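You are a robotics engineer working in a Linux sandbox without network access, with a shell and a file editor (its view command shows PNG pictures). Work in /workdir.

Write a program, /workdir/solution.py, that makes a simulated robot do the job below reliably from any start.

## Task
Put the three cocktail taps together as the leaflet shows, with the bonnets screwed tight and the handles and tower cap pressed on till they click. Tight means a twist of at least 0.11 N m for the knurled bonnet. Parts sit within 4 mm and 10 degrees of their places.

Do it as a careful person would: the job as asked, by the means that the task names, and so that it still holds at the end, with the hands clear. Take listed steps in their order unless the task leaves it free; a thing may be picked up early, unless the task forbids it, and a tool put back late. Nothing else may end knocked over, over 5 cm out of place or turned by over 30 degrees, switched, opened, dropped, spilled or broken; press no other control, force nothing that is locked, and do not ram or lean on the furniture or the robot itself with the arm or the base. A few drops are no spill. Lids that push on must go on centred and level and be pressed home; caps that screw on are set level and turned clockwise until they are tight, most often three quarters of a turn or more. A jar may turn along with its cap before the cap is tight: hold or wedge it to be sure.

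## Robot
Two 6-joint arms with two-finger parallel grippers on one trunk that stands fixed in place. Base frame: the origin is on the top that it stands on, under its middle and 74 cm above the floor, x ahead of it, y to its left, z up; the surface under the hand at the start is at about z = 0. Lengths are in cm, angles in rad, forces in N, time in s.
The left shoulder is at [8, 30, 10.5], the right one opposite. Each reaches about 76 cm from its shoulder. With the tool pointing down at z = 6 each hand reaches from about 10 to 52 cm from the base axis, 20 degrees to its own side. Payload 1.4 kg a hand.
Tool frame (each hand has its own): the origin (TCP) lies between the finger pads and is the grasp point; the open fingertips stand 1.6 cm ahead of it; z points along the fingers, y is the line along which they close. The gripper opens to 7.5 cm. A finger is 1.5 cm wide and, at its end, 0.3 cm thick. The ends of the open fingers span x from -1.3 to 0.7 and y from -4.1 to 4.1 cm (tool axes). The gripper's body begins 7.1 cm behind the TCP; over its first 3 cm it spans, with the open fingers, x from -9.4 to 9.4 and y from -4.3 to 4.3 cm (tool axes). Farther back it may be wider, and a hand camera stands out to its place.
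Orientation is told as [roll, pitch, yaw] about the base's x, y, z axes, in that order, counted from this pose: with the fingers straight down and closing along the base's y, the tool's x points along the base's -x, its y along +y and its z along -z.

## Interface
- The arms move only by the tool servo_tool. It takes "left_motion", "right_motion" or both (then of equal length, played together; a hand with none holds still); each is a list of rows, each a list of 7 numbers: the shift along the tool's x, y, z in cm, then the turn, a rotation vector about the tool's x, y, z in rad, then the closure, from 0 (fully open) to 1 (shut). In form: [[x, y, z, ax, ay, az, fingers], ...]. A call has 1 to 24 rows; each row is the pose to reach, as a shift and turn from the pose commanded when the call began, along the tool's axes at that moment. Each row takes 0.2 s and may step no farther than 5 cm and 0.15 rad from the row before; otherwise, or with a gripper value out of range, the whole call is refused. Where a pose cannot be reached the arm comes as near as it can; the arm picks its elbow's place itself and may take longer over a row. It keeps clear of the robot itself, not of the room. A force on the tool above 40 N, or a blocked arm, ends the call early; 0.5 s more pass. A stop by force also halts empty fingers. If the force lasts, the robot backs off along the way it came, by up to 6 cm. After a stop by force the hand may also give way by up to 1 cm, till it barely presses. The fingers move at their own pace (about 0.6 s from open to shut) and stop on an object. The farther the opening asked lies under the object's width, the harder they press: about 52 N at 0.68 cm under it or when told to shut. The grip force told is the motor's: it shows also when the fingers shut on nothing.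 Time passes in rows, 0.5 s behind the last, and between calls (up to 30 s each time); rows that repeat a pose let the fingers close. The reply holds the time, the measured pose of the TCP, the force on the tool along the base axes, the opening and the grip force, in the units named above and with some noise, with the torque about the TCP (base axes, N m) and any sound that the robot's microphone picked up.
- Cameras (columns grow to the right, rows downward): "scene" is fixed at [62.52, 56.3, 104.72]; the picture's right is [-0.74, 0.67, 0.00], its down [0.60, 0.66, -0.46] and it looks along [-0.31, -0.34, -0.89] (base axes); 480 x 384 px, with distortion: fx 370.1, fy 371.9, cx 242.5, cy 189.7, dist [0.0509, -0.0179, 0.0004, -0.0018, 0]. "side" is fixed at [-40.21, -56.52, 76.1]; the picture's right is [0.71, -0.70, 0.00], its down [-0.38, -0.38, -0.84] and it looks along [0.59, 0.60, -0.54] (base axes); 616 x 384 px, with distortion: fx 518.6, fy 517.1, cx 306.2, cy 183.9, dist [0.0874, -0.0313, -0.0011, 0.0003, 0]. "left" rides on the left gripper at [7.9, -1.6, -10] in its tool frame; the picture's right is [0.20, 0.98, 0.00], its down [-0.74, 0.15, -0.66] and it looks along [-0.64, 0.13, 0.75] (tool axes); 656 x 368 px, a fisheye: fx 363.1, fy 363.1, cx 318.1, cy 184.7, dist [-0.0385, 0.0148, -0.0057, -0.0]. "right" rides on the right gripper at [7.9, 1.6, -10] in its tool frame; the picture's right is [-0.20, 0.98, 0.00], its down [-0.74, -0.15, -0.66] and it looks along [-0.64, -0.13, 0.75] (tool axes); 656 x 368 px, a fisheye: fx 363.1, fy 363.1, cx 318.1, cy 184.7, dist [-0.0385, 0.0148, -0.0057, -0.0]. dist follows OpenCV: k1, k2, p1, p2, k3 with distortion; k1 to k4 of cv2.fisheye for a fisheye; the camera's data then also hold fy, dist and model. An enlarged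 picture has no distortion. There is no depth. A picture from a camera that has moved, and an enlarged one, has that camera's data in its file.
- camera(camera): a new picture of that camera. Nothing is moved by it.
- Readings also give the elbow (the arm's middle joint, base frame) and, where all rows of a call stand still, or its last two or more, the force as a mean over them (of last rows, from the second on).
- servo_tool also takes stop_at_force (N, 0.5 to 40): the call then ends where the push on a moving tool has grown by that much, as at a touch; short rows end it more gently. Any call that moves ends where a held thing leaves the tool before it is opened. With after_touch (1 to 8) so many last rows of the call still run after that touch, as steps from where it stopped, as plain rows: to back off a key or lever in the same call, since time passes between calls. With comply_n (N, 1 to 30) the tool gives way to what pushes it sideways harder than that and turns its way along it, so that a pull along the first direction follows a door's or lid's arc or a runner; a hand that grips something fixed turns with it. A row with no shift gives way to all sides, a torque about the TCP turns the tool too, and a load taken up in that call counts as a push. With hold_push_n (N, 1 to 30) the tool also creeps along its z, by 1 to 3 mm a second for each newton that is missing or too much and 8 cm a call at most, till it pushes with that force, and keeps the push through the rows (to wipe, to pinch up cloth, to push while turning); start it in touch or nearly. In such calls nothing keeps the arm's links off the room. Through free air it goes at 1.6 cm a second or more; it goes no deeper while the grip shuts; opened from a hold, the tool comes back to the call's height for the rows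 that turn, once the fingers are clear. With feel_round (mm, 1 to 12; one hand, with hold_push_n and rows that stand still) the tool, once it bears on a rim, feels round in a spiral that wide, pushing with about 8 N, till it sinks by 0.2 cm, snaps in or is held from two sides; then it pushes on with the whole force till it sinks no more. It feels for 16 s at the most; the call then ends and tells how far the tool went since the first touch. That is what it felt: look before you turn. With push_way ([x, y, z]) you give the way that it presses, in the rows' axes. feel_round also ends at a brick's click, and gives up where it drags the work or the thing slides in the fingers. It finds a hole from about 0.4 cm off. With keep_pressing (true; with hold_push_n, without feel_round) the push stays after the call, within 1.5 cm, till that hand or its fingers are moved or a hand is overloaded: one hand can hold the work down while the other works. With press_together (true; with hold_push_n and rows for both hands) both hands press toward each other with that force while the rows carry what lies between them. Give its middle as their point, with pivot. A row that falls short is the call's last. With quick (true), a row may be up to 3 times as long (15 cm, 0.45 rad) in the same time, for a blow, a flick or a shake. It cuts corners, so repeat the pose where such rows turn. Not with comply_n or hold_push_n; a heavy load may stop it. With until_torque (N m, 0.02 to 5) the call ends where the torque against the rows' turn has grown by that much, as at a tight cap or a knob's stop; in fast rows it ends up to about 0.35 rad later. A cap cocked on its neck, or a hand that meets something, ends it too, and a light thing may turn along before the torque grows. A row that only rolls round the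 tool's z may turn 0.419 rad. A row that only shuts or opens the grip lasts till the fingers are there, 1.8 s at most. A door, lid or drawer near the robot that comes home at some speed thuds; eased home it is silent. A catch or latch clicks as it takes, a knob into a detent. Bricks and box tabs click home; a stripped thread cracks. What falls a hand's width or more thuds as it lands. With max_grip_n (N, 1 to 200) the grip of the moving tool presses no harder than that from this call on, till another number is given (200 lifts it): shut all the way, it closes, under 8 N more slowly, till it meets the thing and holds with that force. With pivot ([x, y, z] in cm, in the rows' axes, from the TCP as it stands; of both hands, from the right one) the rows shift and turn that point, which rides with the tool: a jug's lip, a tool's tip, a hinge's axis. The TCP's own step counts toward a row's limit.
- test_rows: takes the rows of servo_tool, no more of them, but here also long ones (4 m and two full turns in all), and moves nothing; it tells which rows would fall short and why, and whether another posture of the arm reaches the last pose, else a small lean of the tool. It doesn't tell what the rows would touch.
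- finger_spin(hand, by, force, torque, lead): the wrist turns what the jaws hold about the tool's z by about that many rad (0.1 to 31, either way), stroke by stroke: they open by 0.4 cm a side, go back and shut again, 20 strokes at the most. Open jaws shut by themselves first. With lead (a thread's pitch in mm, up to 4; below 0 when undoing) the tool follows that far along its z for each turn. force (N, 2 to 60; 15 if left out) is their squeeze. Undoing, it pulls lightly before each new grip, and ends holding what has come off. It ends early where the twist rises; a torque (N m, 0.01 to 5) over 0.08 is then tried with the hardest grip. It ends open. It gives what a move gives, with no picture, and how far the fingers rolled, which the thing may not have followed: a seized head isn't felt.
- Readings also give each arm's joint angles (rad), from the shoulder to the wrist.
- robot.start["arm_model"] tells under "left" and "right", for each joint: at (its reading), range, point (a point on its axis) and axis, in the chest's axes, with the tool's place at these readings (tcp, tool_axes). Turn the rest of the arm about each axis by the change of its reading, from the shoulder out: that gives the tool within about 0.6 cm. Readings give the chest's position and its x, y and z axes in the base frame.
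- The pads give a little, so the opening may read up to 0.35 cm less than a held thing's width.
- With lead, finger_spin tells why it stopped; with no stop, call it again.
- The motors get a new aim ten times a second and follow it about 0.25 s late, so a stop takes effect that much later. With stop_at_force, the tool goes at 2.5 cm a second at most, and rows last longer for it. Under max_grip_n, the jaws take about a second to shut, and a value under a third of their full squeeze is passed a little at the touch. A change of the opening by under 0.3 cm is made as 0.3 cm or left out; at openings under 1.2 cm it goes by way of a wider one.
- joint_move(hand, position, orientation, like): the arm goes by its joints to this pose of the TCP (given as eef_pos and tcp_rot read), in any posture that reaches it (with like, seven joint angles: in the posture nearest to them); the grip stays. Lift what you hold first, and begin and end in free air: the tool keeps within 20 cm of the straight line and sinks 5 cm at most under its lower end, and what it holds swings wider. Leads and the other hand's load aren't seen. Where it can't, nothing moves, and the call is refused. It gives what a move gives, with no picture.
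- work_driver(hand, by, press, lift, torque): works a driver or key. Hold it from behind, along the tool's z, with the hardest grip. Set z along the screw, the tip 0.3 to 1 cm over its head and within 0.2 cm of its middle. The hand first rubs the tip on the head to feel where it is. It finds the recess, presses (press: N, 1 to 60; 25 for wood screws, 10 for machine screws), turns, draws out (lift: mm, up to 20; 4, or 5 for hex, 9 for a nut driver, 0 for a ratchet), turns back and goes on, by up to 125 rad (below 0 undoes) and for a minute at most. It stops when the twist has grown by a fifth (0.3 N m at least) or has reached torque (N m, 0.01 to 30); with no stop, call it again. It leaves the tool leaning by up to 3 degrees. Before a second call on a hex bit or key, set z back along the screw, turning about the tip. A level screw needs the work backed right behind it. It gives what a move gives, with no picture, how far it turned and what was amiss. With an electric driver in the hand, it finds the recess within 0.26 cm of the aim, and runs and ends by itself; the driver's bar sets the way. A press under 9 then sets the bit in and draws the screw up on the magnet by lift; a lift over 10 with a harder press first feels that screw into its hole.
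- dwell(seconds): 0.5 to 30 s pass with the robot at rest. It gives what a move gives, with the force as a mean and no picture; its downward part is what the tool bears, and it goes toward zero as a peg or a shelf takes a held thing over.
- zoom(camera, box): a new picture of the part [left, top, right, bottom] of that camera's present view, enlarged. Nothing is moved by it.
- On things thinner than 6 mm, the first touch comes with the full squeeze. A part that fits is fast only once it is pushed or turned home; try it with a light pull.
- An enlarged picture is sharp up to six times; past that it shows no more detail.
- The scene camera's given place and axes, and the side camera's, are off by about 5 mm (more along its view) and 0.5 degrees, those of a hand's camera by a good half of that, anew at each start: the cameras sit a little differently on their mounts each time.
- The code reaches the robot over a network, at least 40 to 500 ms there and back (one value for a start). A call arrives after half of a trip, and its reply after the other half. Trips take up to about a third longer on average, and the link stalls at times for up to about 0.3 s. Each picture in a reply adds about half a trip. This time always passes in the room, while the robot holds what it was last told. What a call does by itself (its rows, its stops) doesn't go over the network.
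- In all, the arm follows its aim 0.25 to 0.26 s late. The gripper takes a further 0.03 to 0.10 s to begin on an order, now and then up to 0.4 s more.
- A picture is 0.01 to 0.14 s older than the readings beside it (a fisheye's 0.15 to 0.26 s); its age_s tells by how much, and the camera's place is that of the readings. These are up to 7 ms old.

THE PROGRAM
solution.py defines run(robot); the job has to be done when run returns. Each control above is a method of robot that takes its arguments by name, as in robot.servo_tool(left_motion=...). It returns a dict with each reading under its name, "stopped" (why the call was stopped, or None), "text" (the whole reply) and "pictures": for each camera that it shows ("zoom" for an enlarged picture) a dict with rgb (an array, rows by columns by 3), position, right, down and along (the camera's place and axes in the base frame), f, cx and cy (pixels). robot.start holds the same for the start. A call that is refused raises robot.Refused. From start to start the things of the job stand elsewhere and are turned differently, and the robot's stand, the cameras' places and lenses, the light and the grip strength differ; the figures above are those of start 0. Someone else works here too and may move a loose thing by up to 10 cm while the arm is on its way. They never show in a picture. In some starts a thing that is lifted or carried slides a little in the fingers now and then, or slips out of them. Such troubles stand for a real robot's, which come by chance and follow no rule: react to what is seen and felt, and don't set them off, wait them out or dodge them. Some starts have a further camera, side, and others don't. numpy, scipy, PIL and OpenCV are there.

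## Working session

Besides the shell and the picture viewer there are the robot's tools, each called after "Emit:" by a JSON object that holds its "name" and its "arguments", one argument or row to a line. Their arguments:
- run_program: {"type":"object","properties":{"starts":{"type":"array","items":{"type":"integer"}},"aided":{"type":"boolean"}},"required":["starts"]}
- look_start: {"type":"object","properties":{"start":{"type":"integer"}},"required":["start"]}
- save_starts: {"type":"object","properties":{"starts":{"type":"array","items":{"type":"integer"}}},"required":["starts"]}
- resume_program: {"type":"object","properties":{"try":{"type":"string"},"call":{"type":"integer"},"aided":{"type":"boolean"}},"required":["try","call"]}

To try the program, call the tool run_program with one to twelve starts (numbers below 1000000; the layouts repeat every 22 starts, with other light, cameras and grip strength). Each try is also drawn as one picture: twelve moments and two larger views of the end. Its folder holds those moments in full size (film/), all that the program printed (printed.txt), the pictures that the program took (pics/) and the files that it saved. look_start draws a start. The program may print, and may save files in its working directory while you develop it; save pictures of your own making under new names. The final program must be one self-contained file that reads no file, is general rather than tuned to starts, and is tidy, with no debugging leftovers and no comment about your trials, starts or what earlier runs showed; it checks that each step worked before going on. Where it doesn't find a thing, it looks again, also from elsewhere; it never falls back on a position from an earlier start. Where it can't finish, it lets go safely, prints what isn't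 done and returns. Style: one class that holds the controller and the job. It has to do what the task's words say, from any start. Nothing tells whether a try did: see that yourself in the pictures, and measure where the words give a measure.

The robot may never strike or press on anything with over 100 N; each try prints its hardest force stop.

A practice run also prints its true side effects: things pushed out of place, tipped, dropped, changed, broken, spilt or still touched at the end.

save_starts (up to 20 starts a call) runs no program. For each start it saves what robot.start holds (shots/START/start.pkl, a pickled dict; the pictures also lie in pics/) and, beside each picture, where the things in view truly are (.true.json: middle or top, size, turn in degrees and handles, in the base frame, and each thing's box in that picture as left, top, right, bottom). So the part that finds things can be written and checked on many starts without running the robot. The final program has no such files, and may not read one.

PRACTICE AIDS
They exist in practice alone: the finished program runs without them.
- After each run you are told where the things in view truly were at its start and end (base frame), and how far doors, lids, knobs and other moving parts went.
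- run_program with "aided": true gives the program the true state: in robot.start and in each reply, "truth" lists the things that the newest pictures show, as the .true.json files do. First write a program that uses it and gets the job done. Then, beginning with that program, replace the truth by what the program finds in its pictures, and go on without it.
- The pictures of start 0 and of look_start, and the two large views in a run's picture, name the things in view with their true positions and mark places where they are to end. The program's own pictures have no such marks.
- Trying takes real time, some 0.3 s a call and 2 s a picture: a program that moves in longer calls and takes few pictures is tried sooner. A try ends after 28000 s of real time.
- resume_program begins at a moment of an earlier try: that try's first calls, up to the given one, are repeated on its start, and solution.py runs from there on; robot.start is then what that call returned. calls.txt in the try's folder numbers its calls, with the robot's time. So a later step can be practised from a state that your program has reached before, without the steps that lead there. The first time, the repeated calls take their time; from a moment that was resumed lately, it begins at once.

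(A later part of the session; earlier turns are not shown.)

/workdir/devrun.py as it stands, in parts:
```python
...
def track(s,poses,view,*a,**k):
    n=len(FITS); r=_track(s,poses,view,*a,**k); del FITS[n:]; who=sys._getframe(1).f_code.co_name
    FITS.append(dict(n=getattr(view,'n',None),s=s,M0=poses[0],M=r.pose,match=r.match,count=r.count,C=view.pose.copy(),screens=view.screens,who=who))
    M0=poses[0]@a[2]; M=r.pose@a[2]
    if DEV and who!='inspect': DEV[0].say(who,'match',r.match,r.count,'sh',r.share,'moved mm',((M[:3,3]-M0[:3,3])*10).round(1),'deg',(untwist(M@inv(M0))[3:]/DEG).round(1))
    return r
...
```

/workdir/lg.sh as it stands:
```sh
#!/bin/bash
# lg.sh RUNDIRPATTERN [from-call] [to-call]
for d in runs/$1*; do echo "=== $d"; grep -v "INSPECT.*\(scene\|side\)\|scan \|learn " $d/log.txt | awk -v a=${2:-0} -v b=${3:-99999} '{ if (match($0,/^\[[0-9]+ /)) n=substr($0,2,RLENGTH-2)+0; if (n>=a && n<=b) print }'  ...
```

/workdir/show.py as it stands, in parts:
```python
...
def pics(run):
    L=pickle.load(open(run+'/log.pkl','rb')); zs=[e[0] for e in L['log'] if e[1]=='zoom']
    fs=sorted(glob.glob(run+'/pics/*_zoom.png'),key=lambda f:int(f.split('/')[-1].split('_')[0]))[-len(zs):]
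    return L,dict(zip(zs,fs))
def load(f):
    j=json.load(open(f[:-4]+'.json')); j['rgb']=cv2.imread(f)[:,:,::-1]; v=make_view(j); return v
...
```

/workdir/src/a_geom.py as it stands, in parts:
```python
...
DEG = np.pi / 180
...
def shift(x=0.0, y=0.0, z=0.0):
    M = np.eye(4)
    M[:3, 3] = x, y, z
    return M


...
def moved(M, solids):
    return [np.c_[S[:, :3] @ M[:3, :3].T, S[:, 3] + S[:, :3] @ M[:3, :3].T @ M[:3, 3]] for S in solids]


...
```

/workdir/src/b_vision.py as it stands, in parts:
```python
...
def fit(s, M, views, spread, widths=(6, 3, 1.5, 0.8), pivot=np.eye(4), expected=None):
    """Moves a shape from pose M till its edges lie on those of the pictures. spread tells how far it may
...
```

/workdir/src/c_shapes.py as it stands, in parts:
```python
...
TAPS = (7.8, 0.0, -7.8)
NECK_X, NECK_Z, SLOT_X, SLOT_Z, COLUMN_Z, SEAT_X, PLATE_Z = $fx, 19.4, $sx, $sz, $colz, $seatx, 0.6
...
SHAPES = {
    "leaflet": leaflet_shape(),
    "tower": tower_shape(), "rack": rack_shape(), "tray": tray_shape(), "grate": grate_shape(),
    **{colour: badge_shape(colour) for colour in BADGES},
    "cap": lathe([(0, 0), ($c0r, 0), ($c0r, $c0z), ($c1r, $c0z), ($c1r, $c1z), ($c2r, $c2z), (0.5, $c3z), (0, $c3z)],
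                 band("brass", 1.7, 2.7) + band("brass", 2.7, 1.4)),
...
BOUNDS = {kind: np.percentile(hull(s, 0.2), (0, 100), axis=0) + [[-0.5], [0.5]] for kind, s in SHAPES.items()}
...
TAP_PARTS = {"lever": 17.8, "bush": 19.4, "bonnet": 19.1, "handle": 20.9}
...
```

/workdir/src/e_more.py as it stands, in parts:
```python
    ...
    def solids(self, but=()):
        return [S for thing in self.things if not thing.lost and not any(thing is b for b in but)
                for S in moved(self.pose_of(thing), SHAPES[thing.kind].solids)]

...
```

```bash
cd /workdir && W=175 ./lg.sh 047_start119 838 965 | grep -v "s\] true\|CROSS" | head -130
```

```text
=== runs/047_start119
[839 1941s] STEP lever [-10.03 0. 17.8 ]
[839 1941s] FIND lever
[840 1941s] RACK moved [0.28 1.58 0. ] 0.03
[844 1952s] INSPECT lever right sure match 0.66 paint 0.0 share 0.84 own 0.64 n 211 at [6.52 -16.53 0.7 ] -65.95 tilt 20.5
[844 1952s] FOUND lever 13 [32.88 -17.43 2.86] tilt 20.5 true [33.3, -16.3, 2.8] [0.4, 5.3] 153.0 21
[844 1952s] fetch lever left tilt 45.0 w 0.8 [0. 0. 0.]
[847 1963s] INSPECT lever left sure match 0.69 paint 0.0 share 0.77 own 0.65 n 178 at [6.58 -16.6 0.74] 15.29 tilt 20.61
[850 1969s] approach off mm [0.2 0.2 -0.3] deg [0.4 0.1 -0.3] F [0.0, -0.1, 1.5] T [0.01, 0.03, 0.01] w 3.0 0.1
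[852 1974s] lifted off mm [0. 0. 0.] deg [0. 0. 0.] F [0.5, -1.1, -2.2] T [-0.05, 0.01, 0.0] w 0.7 47.5
[852 1974s] carry lever 40 59 top 24.8 tilt 20.41 cpu 3.0
[854 1981s] measure_grip match 0.61 218 sh 0.68 moved mm [-0.2 0.2 0.5] deg [0.3 0.2 0.1]
[856 1983s] sight_place match 0.75 692 sh 0.35 moved mm [-1.6 1.1 0.8] deg [0.3 -0.1 0.2]
[858 1987s] approach off mm [-0.2 -0.3 0.1] deg [0.1 -0.2 -0.2] F [2.8, -3.2, 2.3] T [0.05, 0.03, -0.01] w 0.7 48.1
[858 1987s] room 1.31
[859 1990s] low off mm [0.5 1. 2.3] deg [0.2 -0.2 0.1] F [4.1, -1.4, 3.9] T [0.05, 0.09, -0.03] w 0.7 47.7
[860 1990s] measure_grip match 0.72 49 sh 0.15 moved mm [0.1 0.3 -0. ] deg [-1. 0.4 -0.1]
[860 1990s] release off mm [0.6 1.1 -0.5] deg [-0.8 0.2 0.1] F [4.1, -1.4, 3.9] T [0.05, 0.09, -0.03] w 0.7 47.7
[863 1994s] sight_place match 0.75 681 sh 0.3 moved mm [1.7 -1.3 -0.2] deg [0. 0.1 -0.1]
[864 1994s] sight_on_tower match 0.77 106 sh 0.57 moved mm [0.2 0.3 0.3] deg [0.4 -0. 0. ]
[864 1994s] SEEN lever True [-10.01 0.05 17.83] [0.3 -0.2 60. ] tilt 0.37 true [50.5, 0.7, 20.1] [17.8, 22.4] -159.0 0
[864 1994s] checkpoint done lever 62
[864 1994s] STEP lever [-10.03 -7.8 17.8 ]
[864 1994s] fetch lever left tilt 35.0 w 0.8 [0. 0. 0.]
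[866 2001s] INSPECT lever left sure match 0.69 paint 0.0 share 0.79 own 0.62 n 182 at [2.98 -30.42 0.64] 14.06 tilt 0.1
[870 2008s] approach off mm [0. -0.2 -1.1] deg [0.1 -0. -0.1] F [0.1, -1.1, 0.9] T [0.05, 0.0, -0.04] w 3.0 0.1
[872 2013s] lifted off mm [0. 0. 0.] deg [-0. 0. -0.] F [0.2, -0.1, -1.2] T [-0.02, -0.03, -0.02] w 0.7 46.5
[872 2013s] carry lever 48 52 top 22.71 tilt 0.34 cpu 0.7
[874 2017s] measure_grip match 0.69 228 sh 0.71 moved mm [-0.6 -0.9 -0.1] deg [1.1 -0.6 0.1]
[876 2020s] sight_place match 0.76 1118 sh 0.59 moved mm [0.2 0.9 0.6] deg [0.2 -0.1 -0.1]
[879 2026s] approach off mm [-0.1 -0.6 -0.2] deg [0.3 -0. -0.2] F [2.9, -3.3, 2.9] T [0.01, 0.03, 0.05] w 0.7 47.3
[879 2026s] room 1.29
[880 2028s] low off mm [-0. 0.1 2.6] deg [0.5 -0.4 -0.1] F [2.9, -2.0, 4.5] T [0.14, 0.07, 0.0] w 0.7 46.9
[881 2028s] measure_grip match 0.74 57 sh 0.18 moved mm [0.1 0.1 -0.1] deg [-0.5 0.3 -0. ]
[881 2028s] release off mm [0. 0.2 -0.4] deg [-0.1 -0.1 -0.2] F [2.9, -2.0, 4.5] T [0.14, 0.07, 0.0] w 0.7 46.9
[884 2032s] sight_place match 0.77 1225 sh 0.59 moved mm [-0.5 0.7 -0.5] deg [-0. 0.1 0.2]
[885 2032s] sight_on_tower match 0.76 110 sh 0.59 moved mm [0.1 -0.7 1. ] deg [0.9 -0.5 -0. ]
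[885 2032s] SEEN lever True [-10. -7.83 17.9 ] [0.6 -0.9 50. ] tilt 1.06 true [42.7, 0.7, 20.1] [17.8, 22.4] -162.0 0
[885 2032s] checkpoint done lever 106
[885 2032s] STEP bush [-10.03 0. 19.4 ]
[885 2032s] fetch bush left tilt 45.0 w 1.9 [0. 0. 0.]
[888 2040s] INSPECT bush left sure match 0.71 paint 0.79 share 1.0 own 0.69 n 271 at [-7.77 -24.45 0.25] 20.0 tilt 0.23
[891 2046s] approach off mm [-0.1 -0.2 -0.7] deg [-0.3 0. -0. ] F [0.4, -0.5, 1.4] T [0.01, 0.0, -0.05] w 4.1 0.0
[893 2052s] lifted off mm [0. 0. 0.] deg [0. 0. 0.] F [1.2, 0.1, -1.8] T [-0.01, -0.01, -0.03] w 1.68 21.6
[893 2052s] carry bush 69 85 top 25.41 tilt 0.67 cpu 1.3
[895 2057s] measure_grip match 0.65 322 sh 0.82 moved mm [2.5 4.4 -2.8] deg [-0.4 -0.2 -0.1]
[896 2057s] measure_grip match 0.64 335 sh 0.82 moved mm [0.2 0.3 -0.1] deg [0. -0.1 -0. ]
[898 2060s] sight_place match 0.74 584 sh 0.28 moved mm [0.5 -0.2 0.7] deg [0.3 -0. 0.1]
[900 2064s] approach off mm [0.4 0.4 -0.2] deg [0.3 -0.1 0.3] F [4.6, -3.4, 3.5] T [0.01, 0.02, -0.01] w 1.68 20.4
[900 2064s] room -0.04
[901 2067s] low off mm [-0.3 1.2 2.3] deg [0.1 -0.4 0.1] F [2.6, -2.1, 2.4] T [0.07, 0.03, 0.03] w 1.68 20.9
[902 2067s] measure_grip match 0.62 209 sh 0.52 moved mm [0.3 1.2 -0.2] deg [0.5 0.1 0.2]
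[902 2067s] release off mm [0.1 2.4 -1. ] deg [0.6 -0.3 0.3] F [2.6, -2.1, 2.4] T [0.07, 0.03, 0.03] w 1.68 20.9
[905 2071s] sight_place match 0.73 620 sh 0.27 moved mm [-0. 0.6 -0.2] deg [-0.1 0. 0.2]
[906 2071s] sight_on_tower match 0.73 192 sh 0.91 moved mm [-0.4 -1.2 0.4] deg [0.4 -0. 0. ]
[906 2071s] SEEN bush True [-10.07 -0.12 19.44] [0.4 -0.2 60. ] tilt 0.42 true [50.5, 0.7, 19.9] [19.4, 20.4] -97.0 0
[906 2071s] checkpoint done bush 146
[906 2071s] STEP bush [-10.03 -7.8 19.4 ]
[906 2071s] fetch bush left tilt 35.0 w 1.9 [0. 0. 0.]
[908 2078s] INSPECT bush left sure match 0.73 paint 1.0 share 1.0 own 0.72 n 277 at [-16.27 -31.35 0.28] 10.0 tilt 0.16
[911 2084s] approach off mm [0.3 0.3 0.9] deg [-0.1 0.2 -0.1] F [0.7, 0.8, 0.9] T [0.0, 0.04, 0.03] w 4.06 0.0
[913 2090s] lifted off mm [0. 0. 0.] deg [-0. 0. -0.] F [1.0, -0.7, -1.6] T [-0.03, -0.04, -0.02] w 1.68 21.3
[913 2090s] carry bush 77 79 top 25.25 tilt 0.66 cpu 1.1
[915 2094s] measure_grip match 0.61 305 sh 0.75 moved mm [1.1 2.1 -1. ] deg [0.4 -0.2 0.1]
[917 2096s] sight_place match 0.77 989 sh 0.55 moved mm [1.3 0.6 0.5] deg [0.3 0.1 0.1]
[919 2100s] approach off mm [-0. -0.4 -0.3] deg [-0.4 0.1 0. ] F [2.9, -1.9, 2.9] T [0.03, 0.02, -0.03] w 1.68 21.2
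[919 2100s] room 1.33
[920 2104s] low off mm [0.2 0.7 2.2] deg [0.3 -0.2 0. ] F [3.3, -1.9, 4.5] T [0.06, 0.08, -0.02] w 1.68 20.9
[921 2104s] measure_grip match 0.65 286 sh 0.68 moved mm [-1.3 -2.1 0.9] deg [-0.3 0.2 -0.1]
[921 2104s] release off mm [-1. -1.3 0.1] deg [0. -0. -0.] F [3.3, -1.9, 4.5] T [0.06, 0.08, -0.02] w 1.68 20.9
[924 2108s] sight_place match 0.76 1088 sh 0.56 moved mm [-1.1 1.2 -0.5] deg [-0.1 -0. 0.2]
[925 2108s] sight_on_tower match 0.76 199 sh 0.92 moved mm [-0.3 -1.3 1.2] deg [0.2 0.1 0. ]
[925 2108s] SEEN bush True [-10.06 -7.93 19.52] [0.2 -0. 50. ] tilt 0.22 true [42.7, 0.6, 19.9] [19.4, 20.4] -107.0 0
[925 2108s] checkpoint done bush 186
[925 2108s] STEP bonnet [-10.03 0. 19.1 ]
[925 2108s] fetch bonnet left tilt 45.0 w 2.9 [0. 0. 0.]
[928 2121s] INSPECT bonnet left sure match 0.62 paint 1.0 share 1.0 own 0.61 n 287 at [-24.89 -27.65 0.15] 20.0 tilt 0.36
[931 2127s] approach off mm [-0.2 0.3 0.4] deg [0. -0.3 0. ] F [0.2, 0.1, 1.4] T [0.03, 0.01, 0.01] w 5.11 0.0
[933 2132s] lifted off mm [0. 0. 0.] deg [0. -0. 0.] F [0.7, -0.8, -1.9] T [-0.05, -0.08, -0.03] w 2.77 33.5
[933 2132s] carry bonnet 91 92 top 25.38 tilt 0.74 cpu 0.9
[935 2137s] measure_grip match 0.65 375 sh 0.91 moved mm [-1.3 -1. 0.7] deg [-0.4 -0.2 -0.1]
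[937 2139s] sight_place match 0.75 566 sh 0.27 moved mm [1.5 0.4 1. ] deg [0.2 -0. 0.2]
[943 2148s] approach off mm [-0.5 0.1 0.6] deg [0.3 0.1 0.2] F [-1.2, 0.9, -1.7] T [0.0, 0.01, 0.02] w 2.77 33.5
[943 2148s] room -0.18
[944 2151s] low off mm [0.6 -0. 4.3] deg [0.7 -0.7 -0.2] F [2.1, -1.0, 6.2] T [0.13, 0.06, 0.0] w 2.77 32.9
[945 2151s] measure_grip match 0.6 351 sh 0.86 moved mm [-0.4 0.6 0. ] deg [0.3 0.3 0.2]
[945 2151s] release off mm [0.3 0.5 1.3] deg [1. -0.4 0. ] F [2.1, -1.0, 6.2] T [0.13, 0.06, 0.0] w 2.77 32.9
[948 2155s] sight_place match 0.74 586 sh 0.25 moved mm [-2.9 0.9 -0.2] deg [-0. 0. 0.3]
[949 2155s] sight_on_tower match 0.47 230 sh 0.96 moved mm [-0.8 1.4 9.7] deg [-2.5 -0.3 0. ]
[949 2155s] SEEN bonnet True [-10.11 0.09 20.07] [-2.5 0.8 50. ] tilt 2.5 true [50.4, 0.5, 20.5] [19.3, 21.6] -140.0 1
[949 2155s] SETBACK the bonnet has not sunk into its place true [50.4, 0.5, 20.5] [19.3, 21.6] -140.0 1
[949 2155s] checkpoint setback 242
[949 2155s] fetch bonnet left tilt 50.0 w 2.9 [0. 0. 0.]
[951 2159s] sight_place match 0.72 676 sh 0.3 moved mm [1.2 0.6 0.5] deg [0.1 -0. 0.2]
[952 2159s] sight_on_tower match 0.42 228 sh 0.97 moved mm [2. -1.3 -1.1] deg [-2.3 -4.6 0.2]
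[952 2159s] SEEN bonnet False [-10.11 0.09 20.07] [-2.4 1. 60. ] tilt 2.5 true [50.4, 0.5, 20.5] [19.3, 21.6] -140.0 1
[952 2159s] SETBACK the bonnet is not where it was true [50.4, 0.5, 20.5] [19.3, 21.6] -140.0 1
[952 2159s] checkpoint setback 246
[952 2159s] FIND bonnet
[955 2168s] SCAN 955 left bonnet 3
[956 2168s] INSPECT bonnet left no match 0.0 paint 0.0 share 0.0 own 0.0 n 0 at [-14.2 10.42 1.43] 176.0 tilt 90.0
[957 2168s] INSPECT bonnet left no match 0.38 paint 0.84 share 1.0 own 0.14 n 204 at [-10.3 6.38 3.96] -90.71 tilt 105.25
[958 2168s] INSPECT bonnet left no match 0.44 paint 1.0 share 1.0 own 0.17 n 303 at [-14.41 6.43 4.32] -90.54 tilt 92.97
[960 2180s] SCAN 960 left bonnet 3
[961 2180s] INSPECT bonnet left no match 0.51 paint 1.0 share 1.0 own 0.19 n 325 at [-14.72 -11.6 3.73] 89.48 tilt 94.65
[962 2180s] INSPECT bonnet left no match 0.43 paint 1.0 share 0.82 own 0.29 n 266 at [-9.76 -9.26 4.2 ] -97.59 tilt 68.64
[963 2180s] INSPECT bonnet left no match 0.54 paint 0.61 share 1.01 own 0.25 n 300 at [-14.39 1.77 3.86] -90.37 tilt 94.79
```

```bash
cd /workdir && cat show.py | head -40; python3 show.py r047_start119 c2 w600 945 949 952 935
```

```text
import sys
from dev import *
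def pics(run):
    L=pickle.load(open(run+'/log.pkl','rb')); zs=[e[0] for e in L['log'] if e[1]=='zoom']
    fs=sorted(glob.glob(run+'/pics/*_zoom.png'),key=lambda f:int(f.split('/')[-1].split('_')[0]))[-len(zs):]
    return L,dict(zip(zs,fs))
def load(f):
    j=json.load(open(f[:-4]+'.json')); j['rgb']=cv2.imread(f)[:,:,::-1]; v=make_view(j); return v
if __name__=='__main__':
    a=sys.argv[1:]; run=lastrun()
    if a and a[0].startswith('r'): run=glob.glob('/workdir/runs/%03d*'%int(a[0][1:]))[0] if '_' not in a[0] else '/workdir/runs/'+a[0][1:]; a=a[1:]
    cols=3; w=520; raw=False
    while a and a[0][0] in 'cwx':
        if a[0][0]=='c': cols=int(a[0][1:])
        elif a[0][0]=='w': w=int(a[0][1:])
        else: raw=True
        a=a[1:]
    L,P=pics(run); ims=[]; want=[]
    for x in a:
        if '-' in x: lo,hi=map(int,x.split('-')); want+=[n for n in P if lo<=n<=hi]
        else: want.append(int(x))
    for n in (want or P):
        v=load(P[n]); k=w/max(v.size); im=cv2.resize((255*(cv2.imread(P[n])/255)**.75).astype(np.uint8),None,fx=k,fy=k,interpolation=cv2.INTER_AREA if k<1 else cv2.INTER_CUBIC); t=str(n)
        for F in L['fits']:
            if F['n']==n and not raw:
                v.pose=F['C']; v.screens=F['screens']; draw(F['s'],F['M'],v,im,k,spacing=7/k,col=(0,255,0) if F['match']>.6 else (0,0,255)); t+=' %s %.2f'%(F['who'][:7],F['match'])
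        cv2.putText(im,t[:60],(4,16),0,.5,(0,255,255),1); ims.append(im)
    tile(ims,'/workdir/view/a.png',cols)
```

View /workdir/view/a.png

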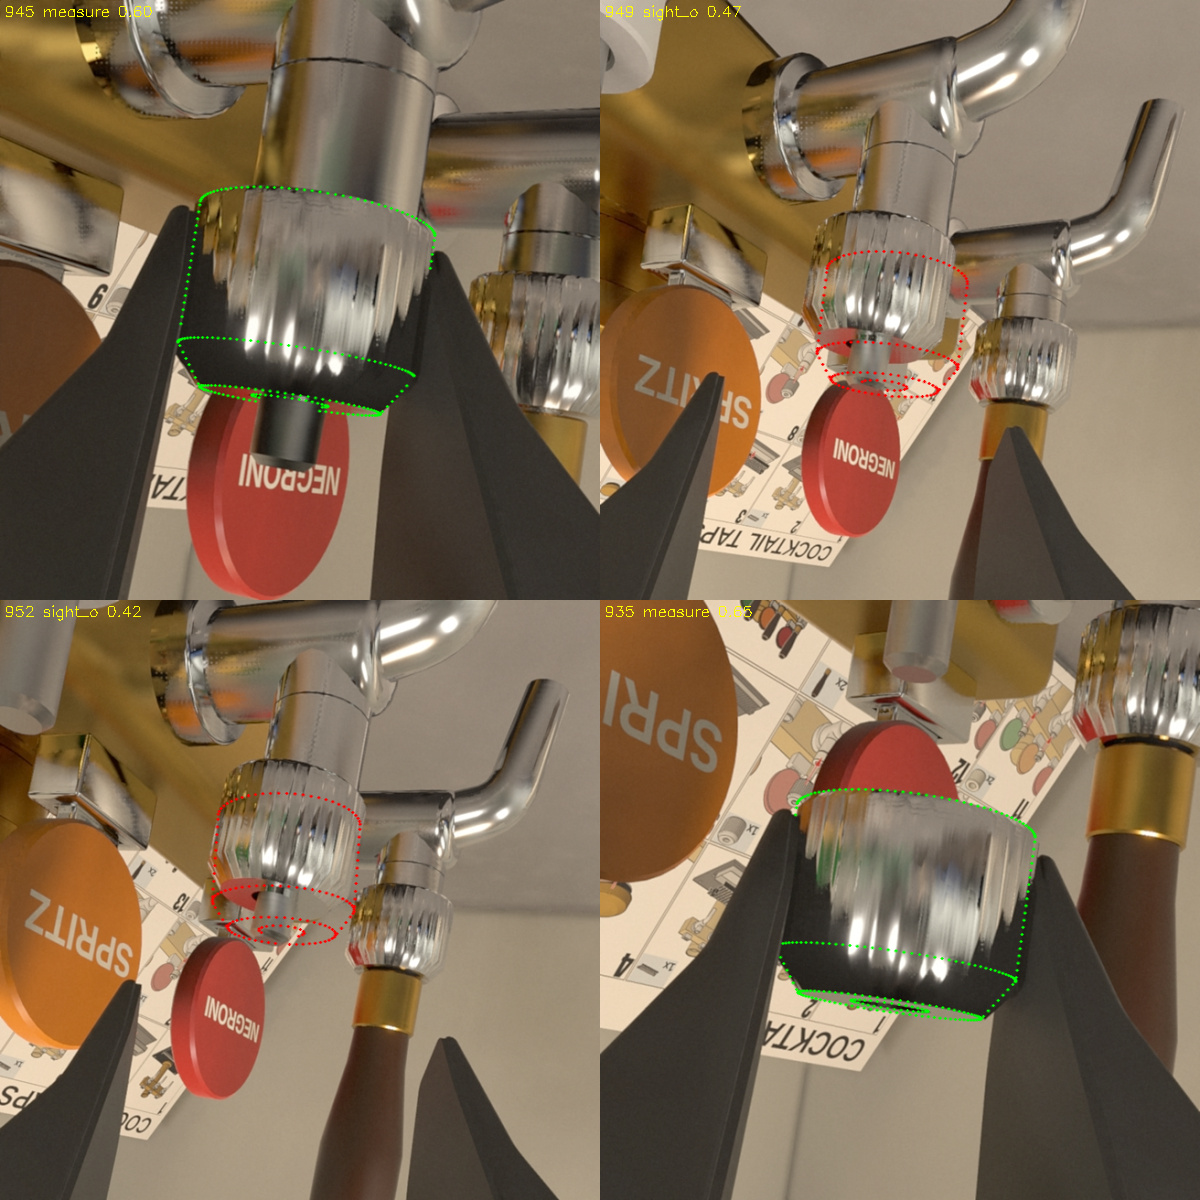

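```bash
cd /workdir && grep -h -B1 "SEEN bonnet" runs/04[0-7]_*/log.txt | grep sight_on | awk '{print $5}' | sort -n | head -30 | tr '\n' ' '; grep -h "SEEN bonnet" runs/04[0-7]_*/log.txt | wc -l; cat > q8.py <<'E'
from show import *
import dev
run,ns=sys.argv[1],[int(a) for a in sys.argv[2:]]
L,P=pics('/workdir/runs/'+run)
for F in L['fits']:
    if F['n'] in ns and F['who']=='sight_on_tower':
        v=load(P[F['n']]); v.pose=F['C']; v.screens=F['screens']; s=SHAPES['bonnet']; mid=shift(*BOUNDS['bonnet'].mean(0))
        y=min(TAPS,key=lambda y:abs(y-F['M'][1,3])); scale=v.f/norm(F['M'][:3,3]-v.pose[:3,3])
        print(F['n'],'scale',round(scale,1),'was',F['M'][:3,3],F['match'])
        for z in np.arange(18.4,20.5,.2):
            r=fit(s,shift(NECK_X,y,z),[v],[.12,.12,.5,.04,.04,.01],np.geomspace(.1*scale,.9,5),mid)
            print('  ',round(z,1),r.pose[:3,3].round(2),round(r.match,2),r.count,round(np.arccos(r.pose[2,2])/DEG,1))
E
OMP_NUM_THREADS=1 python3 q8.py 047_start119 949 952; grep -n "^def edge_peaks" -A22 src/b_vision.py; grep -n "^def lathe" -A16 src/b_vision.py;  python3 -c "
import json;p=json.load(open('params.json'));print({k:p[k] for k in p if k[0] in 'n'},p['fro'])"
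```

```text
0.42 0.47 0.58 0.59 0.59 0.6 0.61 0.62 0.62 0.63 0.63 0.63 0.63 0.64 0.64 0.64 0.64 0.65 0.65 0.66 0.66 0.66 0.66 0.66 0.66 0.66 0.66 0.66 0.67 0.67 65
949 scale 51.3 was [-10.107   0.092  20.072] 0.4651521128809986
   18.4 [-9.79  0.07 18.51] 0.46 214 5.1
   18.6 [-9.85 -0.09 18.66] 0.49 213 0.6
   18.8 [-9.74 -0.11 18.72] 0.48 208 4.1
   19.0 [-9.87 -0.11 18.91] 0.5 210 2.9
   19.2 [-9.76  0.07 19.33] 0.7 211 1.9
   19.4 [-9.77  0.07 19.33] 0.7 211 1.9
   19.6 [-10.08  -0.19  19.65] 0.46 226 4.6
   19.8 [-10.08  -0.15  19.78] 0.41 224 4.3
   20.0 [-10.17   0.15  20.07] 0.45 232 1.6
   20.2 [-10.17  -0.11  20.2 ] 0.47 239 8.1
   20.4 [-10.17  -0.12  20.21] 0.45 239 8.1
952 scale 50.6 was [-9.823 -0.087 19.965] 0.4178618966333694
   18.4 [-9.79  0.07 18.47] 0.44 209 2.4
   18.6 [-9.66 -0.01 18.56] 0.47 208 6.7
   18.8 [-9.91 -0.13 18.79] 0.46 215 0.9
   19.0 [-9.92 -0.11 18.86] 0.41 207 6.0
   19.2 [-9.83  0.07 19.38] 0.68 211 2.7
   19.4 [-9.83  0.07 19.38] 0.68 211 2.7
   19.6 [-9.83  0.07 19.38] 0.68 211 2.7
   19.8 [-9.82 -0.1  19.86] 0.4 222 6.4
   20.0 [-9.92 -0.02 19.97] 0.41 228 2.4
   20.2 [-9.84 -0.1  20.18] 0.39 236 7.6
   20.4 [-10.15  -0.13  20.3 ] 0.38 240 7.5
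148:def edge_peaks(view, uv, normal, reach):
149-    """Offsets along the normals at which the picture has edges, and their weights."""
150-    k = np.arange(-reach - 1, reach + 1.01, 0.5)
151-    across = uv[:, None] + k[None, :, None] * normal[:, None]
152-    profile = 0
153-    for t in range(-2, 3):
154-        at = (across + t * (normal[:, ::-1] * [1, -1])[:, None]).astype(np.float32)
155-        profile = profile + cv2.remap(view.tone, at, None, cv2.INTER_LINEAR, borderMode=cv2.BORDER_REPLICATE) / 5
156-    slope = norm(profile[:, 2:] - profile[:, :-2], axis=2)
157-    a, b, c = slope[:, :-2], slope[:, 1:-1], slope[:, 2:]
158-    peak = (b > a) & (b >= c) & (b > 0.12)
159-    offset = k[2:-2] + 0.25 * (a - c) / np.where(peak, a - 2 * b + c, -1e9)
160-    return offset, np.where(peak, b * b / (b * b + 0.25), 0)
161-
162-
163-def fit(s, M, views, spread, widths=(6, 3, 1.5, 0.8), pivot=np.eye(4), expected=None):
164-    """Moves a shape from pose M till its edges lie on those of the pictures. spread tells how far it may
165-    shift and turn about the pivot, from M or from where it is expected. Gives the pose, the share of
166-    the edges that was found, and how firmly the pictures fix the pose (an information matrix)."""
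167-    prior = np.diag(np.square(2.0 / np.array(spread)))
168-    origin = inv((M if expected is None else expected) @ pivot)
169-    for width in widths:
170-        rows = []
24:def lathe(profile, paint=()):
25-    """A shape turned about z. Its profile of (r, z) runs up the outside and in over the top."""
26-    profile = np.array(profile, float)
27-    normals = np.diff(profile, axis=0)[:, ::-1] * [1, -1]
28-    normals /= norm(normals, axis=1, keepdims=True)
29-    rising = [(a, b) for a, b in zip(profile, profile[1:]) if b[1] > a[1]]
30-    return shape(solids=[cone(*a, *b) for a, b in rising],
31-                 rings=[(Z * z, Z, r, (m, n))
32-                        for (r, z), m, n in zip(profile[1:], normals, normals[1:]) if m @ n < 0.87],
33-                 cones=[(Z * a[1], Z * b[1], a[0], b[0]) for a, b in rising], paint=paint)
34-
35-
36-def ring(middle, r):
37-    return middle, Z, r, ((0, 1), (0, 1))
38-
39-
40-def frame(x0, x1, y0, y1, z):
{'nr': 1.427, 'nz': 1.7136, 'nr2': 1.088, 'nz0': 0.05, 'nh': 0.46} 0.999
```

```bash
cd /workdir && cat > q8.py <<'E'
from show import *
import dev,collections
def which(s):
    return next(k for k in ('cap','lever','bush','bonnet','handle','red') if len(SHAPES[k].rings)==len(s.rings) and len(SHAPES[k].solids)==len(s.solids) and np.allclose(SHAPES[k].solids[0],s.solids[0],atol=.02))
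R=collections.defaultdict(list); NEXT={'lever':'bush','bush':'bonnet','bonnet':'handle'}
def go(kind,M,v):
    mid=shift(*BOUNDS[kind].mean(0)); reach=.35
    return track(SHAPES[kind],[shift(z=z)@M for z in sorted(np.arange(-4,9)*.15,key=abs)],v,reach,[.4*reach,.4*reach,.5,.04,.04,.01],mid,level=True)
for run in sys.argv[1:]:
    L,P=pics('/workdir/runs/'+run)
    for F in L['fits']:
        if F['who']=='sight_on_tower':
            k=which(F['s']); v=load(P[F['n']]); v.pose=F['C']; v.screens=F['screens']
            r=go(k,F['M0'],v); R[k].append(r.match)
            if norm((r.pose-F['M'])[:3,3])>.2 or r.match<.58: print(run,F['n'],k,F['match'],F['M'][:3,3],'->',r.match,r.pose[:3,3])
            if k in NEXT:
                v.screens=v.screens+moved(r.pose,SHAPES[k].solids); n=NEXT[k]
                r=go(n,shift(NECK_X,min(TAPS,key=lambda y:abs(y-F['M'][1,3])),TAP_PARTS[n]),v); R['no '+n].append(r.match); R['no '+n+' paint'].append(r.paint)
for k,v in R.items(): v=np.sort(v); print(k,len(v),v[:4].round(2),v[-4:].round(2))
E
(OMP_NUM_THREADS=1 timeout 500 python3 q8.py 047_start119 046_start119 046_start104 045_start20 045_start21 > /tmp/a1 2>&1) & (OMP_NUM_THREADS=1 timeout 500 python3 q8.py 046_start131 046_start143 045_start112 045_start123 044_start97 > /tmp/a2 2>&1); wait; cat /tmp/a1 /tmp/a2
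```

```text
047_start119 949 bonnet 0.4651521128809986 [-10.107   0.092  20.072] -> 0.4807335310421221 [-9.754  0.071 19.928]
047_start119 952 bonnet 0.4178618966333694 [-9.823 -0.087 19.965] -> 0.4216329966061483 [-9.895 -0.2   20.141]
lever 12 [0.72 0.75 0.75 0.76] [0.8  0.81 0.81 0.82]
no bush 12 [0.19 0.43 0.57 0.58] [0.61 0.63 0.64 0.64]
no bush paint 12 [0.   0.   0.21 0.25] [0.33 0.47 0.62 0.64]
bush 12 [0.64 0.67 0.7  0.7 ] [0.75 0.76 0.77 0.8 ]
no bonnet 12 [0.17 0.17 0.26 0.29] [0.35 0.38 0.44 0.46]
no bonnet paint 12 [0. 0. 0. 0.] [0.   0.   0.53 0.96]
bonnet 22 [0.42 0.48 0.59 0.59] [0.7  0.71 0.72 0.73]
no handle 22 [0.17 0.18 0.19 0.2 ] [0.44 0.47 0.47 0.53]
no handle paint 22 [0. 0. 0. 0.] [0.15 0.17 0.17 0.22]
cap 4 [0.72 0.77 0.79 0.79] [0.72 0.77 0.79 0.79]
red 17 [0.81 0.82 0.82 0.82] [0.86 0.86 0.86 0.87]
handle 10 [0.72 0.77 0.81 0.81] [0.82 0.82 0.82 0.84]
045_start112 382 bush 0.7082126790128561 [-10.098   7.768  19.443] -> 0.7223712385602484 [-10.29    7.581  19.618]
cap 5 [0.77 0.79 0.8  0.81] [0.79 0.8  0.81 0.84]
red 17 [0.74 0.83 0.83 0.83] [0.86 0.86 0.86 0.87]
lever 15 [0.74 0.76 0.76 0.77] [0.8  0.8  0.81 0.81]
no bush 15 [0.51 0.56 0.56 0.58] [0.64 0.67 0.67 0.68]
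no bush paint 15 [0.   0.   0.16 0.25] [0.46 0.59 0.65 0.66]
bush 15 [0.68 0.7  0.71 0.72] [0.76 0.77 0.77 0.77]
no bonnet 15 [0.14 0.19 0.22 0.26] [0.4  0.41 0.44 0.52]
no bonnet paint 15 [0. 0. 0. 0.] [0.   0.   0.45 0.46]
bonnet 30 [0.64 0.64 0.64 0.65] [0.74 0.74 0.75 0.8 ]
no handle 30 [0.12 0.15 0.25 0.26] [0.45 0.46 0.46 0.49]
no handle paint 30 [0. 0. 0. 0.] [0.22 0.23 0.25 0.26]
handle 15 [0.78 0.79 0.79 0.79] [0.82 0.82 0.82 0.82]
```

```bash
cd /workdir && cat > q8.py <<'E'
from show import *
import dev,collections
def which(s):
    return next(k for k in ('cap','lever','bush','bonnet','handle','red') if len(SHAPES[k].rings)==len(s.rings) and len(SHAPES[k].solids)==len(s.solids) and np.allclose(SHAPES[k].solids[0],s.solids[0],atol=.02))
R=collections.defaultdict(list); NEXT={'lever':'bush','bush':'bonnet','bonnet':'handle'}
def go(kind,M,v):
    mid=shift(*BOUNDS[kind].mean(0)); reach=.35
    return max((track(SHAPES[kind],[shift(z=z)@M],v,reach,[.4*reach,.4*reach,.3,.04,.04,.01],mid,level=True) for z in np.arange(-3,8)*.15),key=evidence)
T=[]
for run in sys.argv[1:]:
    L,P=pics('/workdir/runs/'+run)
    for F in L['fits']:
        if F['who']=='sight_on_tower':
            k=which(F['s']); v=load(P[F['n']]); v.pose=F['C']; v.screens=F['screens']; t0=time.time()
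            r=go(k,F['M0'],v); R[k].append(r.match); R[k+' paint'].append(r.paint); R[k+' z'].append(r.pose[2,3]); T.append(time.time()-t0)
            if norm((r.pose-F['M'])[:3,3])>.2 or r.match<.58: print(run,F['n'],k,F['match'],F['M'][:3,3],'->',r.match,r.pose[:3,3])
            if k=='lever':
                v.screens=v.screens+moved(r.pose,SHAPES[k].solids); n=NEXT[k]
                r=go(n,shift(NECK_X,min(TAPS,key=lambda y:abs(y-F['M'][1,3])),TAP_PARTS[n]),v); print('   no bush %.2f z %.2f paint %.2f'%(r.match,r.pose[2,3],r.paint))
for k,v in R.items(): v=np.sort(v); print(k,len(v),v[:4].round(2),v[-4:].round(2))
print(np.mean(T))
E
(OMP_NUM_THREADS=1 timeout 550 python3 q8.py 047_start119 046_start119 046_start104 045_start20 045_start21 > /tmp/a1 2>&1) & (OMP_NUM_THREADS=1 timeout 550 python3 q8.py 046_start131 046_start143 045_start112 045_start123 044_start97 > /tmp/a2 2>&1); wait; cat /tmp/a1 /tmp/a2
```

```text
   no bush 0.47 z 18.57 paint 0.00
   no bush 0.60 z 18.64 paint 0.33
047_start119 949 bonnet 0.4651521128809986 [-10.107   0.092  20.072] -> 0.7092595701528402 [-9.767  0.059 19.33 ]
047_start119 952 bonnet 0.4178618966333694 [-9.823 -0.087 19.965] -> 0.5853969068522493 [-9.86  -0.048 19.392]
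   no bush 0.38 z 19.43 paint 0.25
   no bush 0.34 z 18.59 paint 0.00
   no bush 0.39 z 18.68 paint 0.22
   no bush 0.62 z 18.63 paint 0.33
   no bush 0.56 z 18.59 paint 0.39
   no bush 0.49 z 20.11 paint 0.00
   no bush 0.65 z 18.87 paint 0.47
   no bush 0.52 z 18.60 paint 0.35
   no bush 0.47 z 19.39 paint 0.00
   no bush 0.56 z 18.65 paint 0.33
lever 12 [0.72 0.74 0.75 0.77] [0.8  0.81 0.81 0.83]
lever paint 12 [0. 0. 0. 0.] [0. 0. 0. 0.]
lever z 12 [17.81 17.81 17.82 17.82] [17.86 17.86 17.87 17.88]
bush 12 [0.65 0.67 0.7  0.7 ] [0.75 0.76 0.77 0.8 ]
bush paint 12 [0.17 0.25 0.45 0.69] [0.75 0.83 0.86 0.94]
bush z 12 [19.42 19.43 19.44 19.47] [19.56 19.58 19.62 19.68]
bonnet 22 [0.59 0.59 0.59 0.6 ] [0.71 0.71 0.72 0.73]
bonnet paint 22 [0. 0. 0. 0.] [0.   0.   0.   0.84]
bonnet z 22 [18.53 18.56 18.57 18.58] [19.14 19.33 19.33 19.39]
cap 4 [0.72 0.77 0.79 0.79] [0.72 0.77 0.79 0.79]
cap paint 4 [0.42 0.5  0.53 0.73] [0.42 0.5  0.53 0.73]
cap z 4 [19.29 19.29 19.33 19.36] [19.29 19.29 19.33 19.36]
red 17 [0.81 0.82 0.82 0.82] [0.86 0.86 0.86 0.87]
red paint 17 [0. 0. 0. 0.] [1. 1. 1. 1.]
red z 17 [18.43 18.43 18.49 18.5 ] [18.61 18.62 18.64 18.64]
handle 10 [0.72 0.78 0.81 0.81] [0.82 0.82 0.82 0.84]
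handle paint 10 [0.21 0.33 0.34 0.38] [0.53 0.64 0.67 0.71]
handle z 10 [21.02 21.03 21.04 21.04] [21.07 21.08 21.09 21.11]
1.7008581471133541
   no bush 0.63 z 18.59 paint 0.40
   no bush 0.48 z 19.43 paint 0.25
   no bush 0.59 z 18.73 paint 0.33
   no bush 0.64 z 18.79 paint 0.66
   no bush 0.42 z 19.41 paint 0.24
   no bush 0.57 z 18.80 paint 0.33
   no bush 0.63 z 18.71 paint 0.11
045_start112 382 bush 0.7082126790128561 [-10.098   7.768  19.443] -> 0.7191719956051725 [-10.296   7.576  19.624]
045_start112 543 lever 0.8023900190446073 [-10.046  -0.03   17.804] -> 0.658144921630122 [-10.445  -0.467  17.858]
   no bush 0.52 z 18.52 paint 0.33
   no bush 0.63 z 18.79 paint 0.46
045_start123 297 red 0.8655430200420562 [-4.782  7.848 18.564] -> 0.840681614003147 [-4.771  8.314 18.598]
   no bush 0.67 z 18.78 paint 0.00
045_start123 550 lever 0.7863238971604724 [-10.052   0.043  17.832] -> 0.7054350422450254 [-10.225  -0.194  18.265]
   no bush 0.44 z 18.73 paint 0.00
   no bush 0.68 z 18.94 paint 0.33
   no bush 0.48 z 19.15 paint 0.15
   no bush 0.48 z 18.65 paint 0.25
   no bush 0.60 z 18.69 paint 0.33
cap 5 [0.77 0.79 0.8  0.81] [0.79 0.8  0.81 0.84]
cap paint 5 [0.48 0.49 0.55 0.59] [0.49 0.55 0.59 0.67]
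cap z 5 [19.19 19.33 19.34 19.36] [19.33 19.34 19.36 19.41]
red 17 [0.74 0.83 0.83 0.84] [0.86 0.86 0.86 0.86]
red paint 17 [0. 0. 0. 0.] [1. 1. 1. 1.]
red z 17 [18.31 18.48 18.51 18.54] [18.64 18.64 18.65 18.65]
lever 15 [0.66 0.71 0.74 0.76] [0.8  0.8  0.81 0.81]
lever paint 15 [0. 0. 0. 0.] [0. 0. 0. 0.]
lever z 15 [17.8  17.8  17.81 17.82] [17.87 17.88 17.91 18.27]
bush 15 [0.68 0.69 0.71 0.72] [0.76 0.77 0.77 0.77]
bush paint 15 [0.  0.  0.  0.2] [0.83 0.92 0.96 0.98]
bush z 15 [19.44 19.46 19.46 19.49] [19.58 19.59 19.6  19.62]
bonnet 30 [0.64 0.64 0.65 0.65] [0.74 0.75 0.75 0.8 ]
bonnet paint 30 [0. 0. 0. 0.] [0. 0. 0. 0.]
bonnet z 30 [18.52 18.55 18.55 18.55] [19.26 19.28 19.38 19.43]
handle 15 [0.78 0.79 0.79 0.79] [0.82 0.82 0.82 0.82]
handle paint 15 [0.21 0.23 0.24 0.25] [0.51 0.53 0.62 0.68]
handle z 15 [20.94 20.96 21.04 21.06] [21.09 21.09 21.09 21.12]
1.6730189593796878
```

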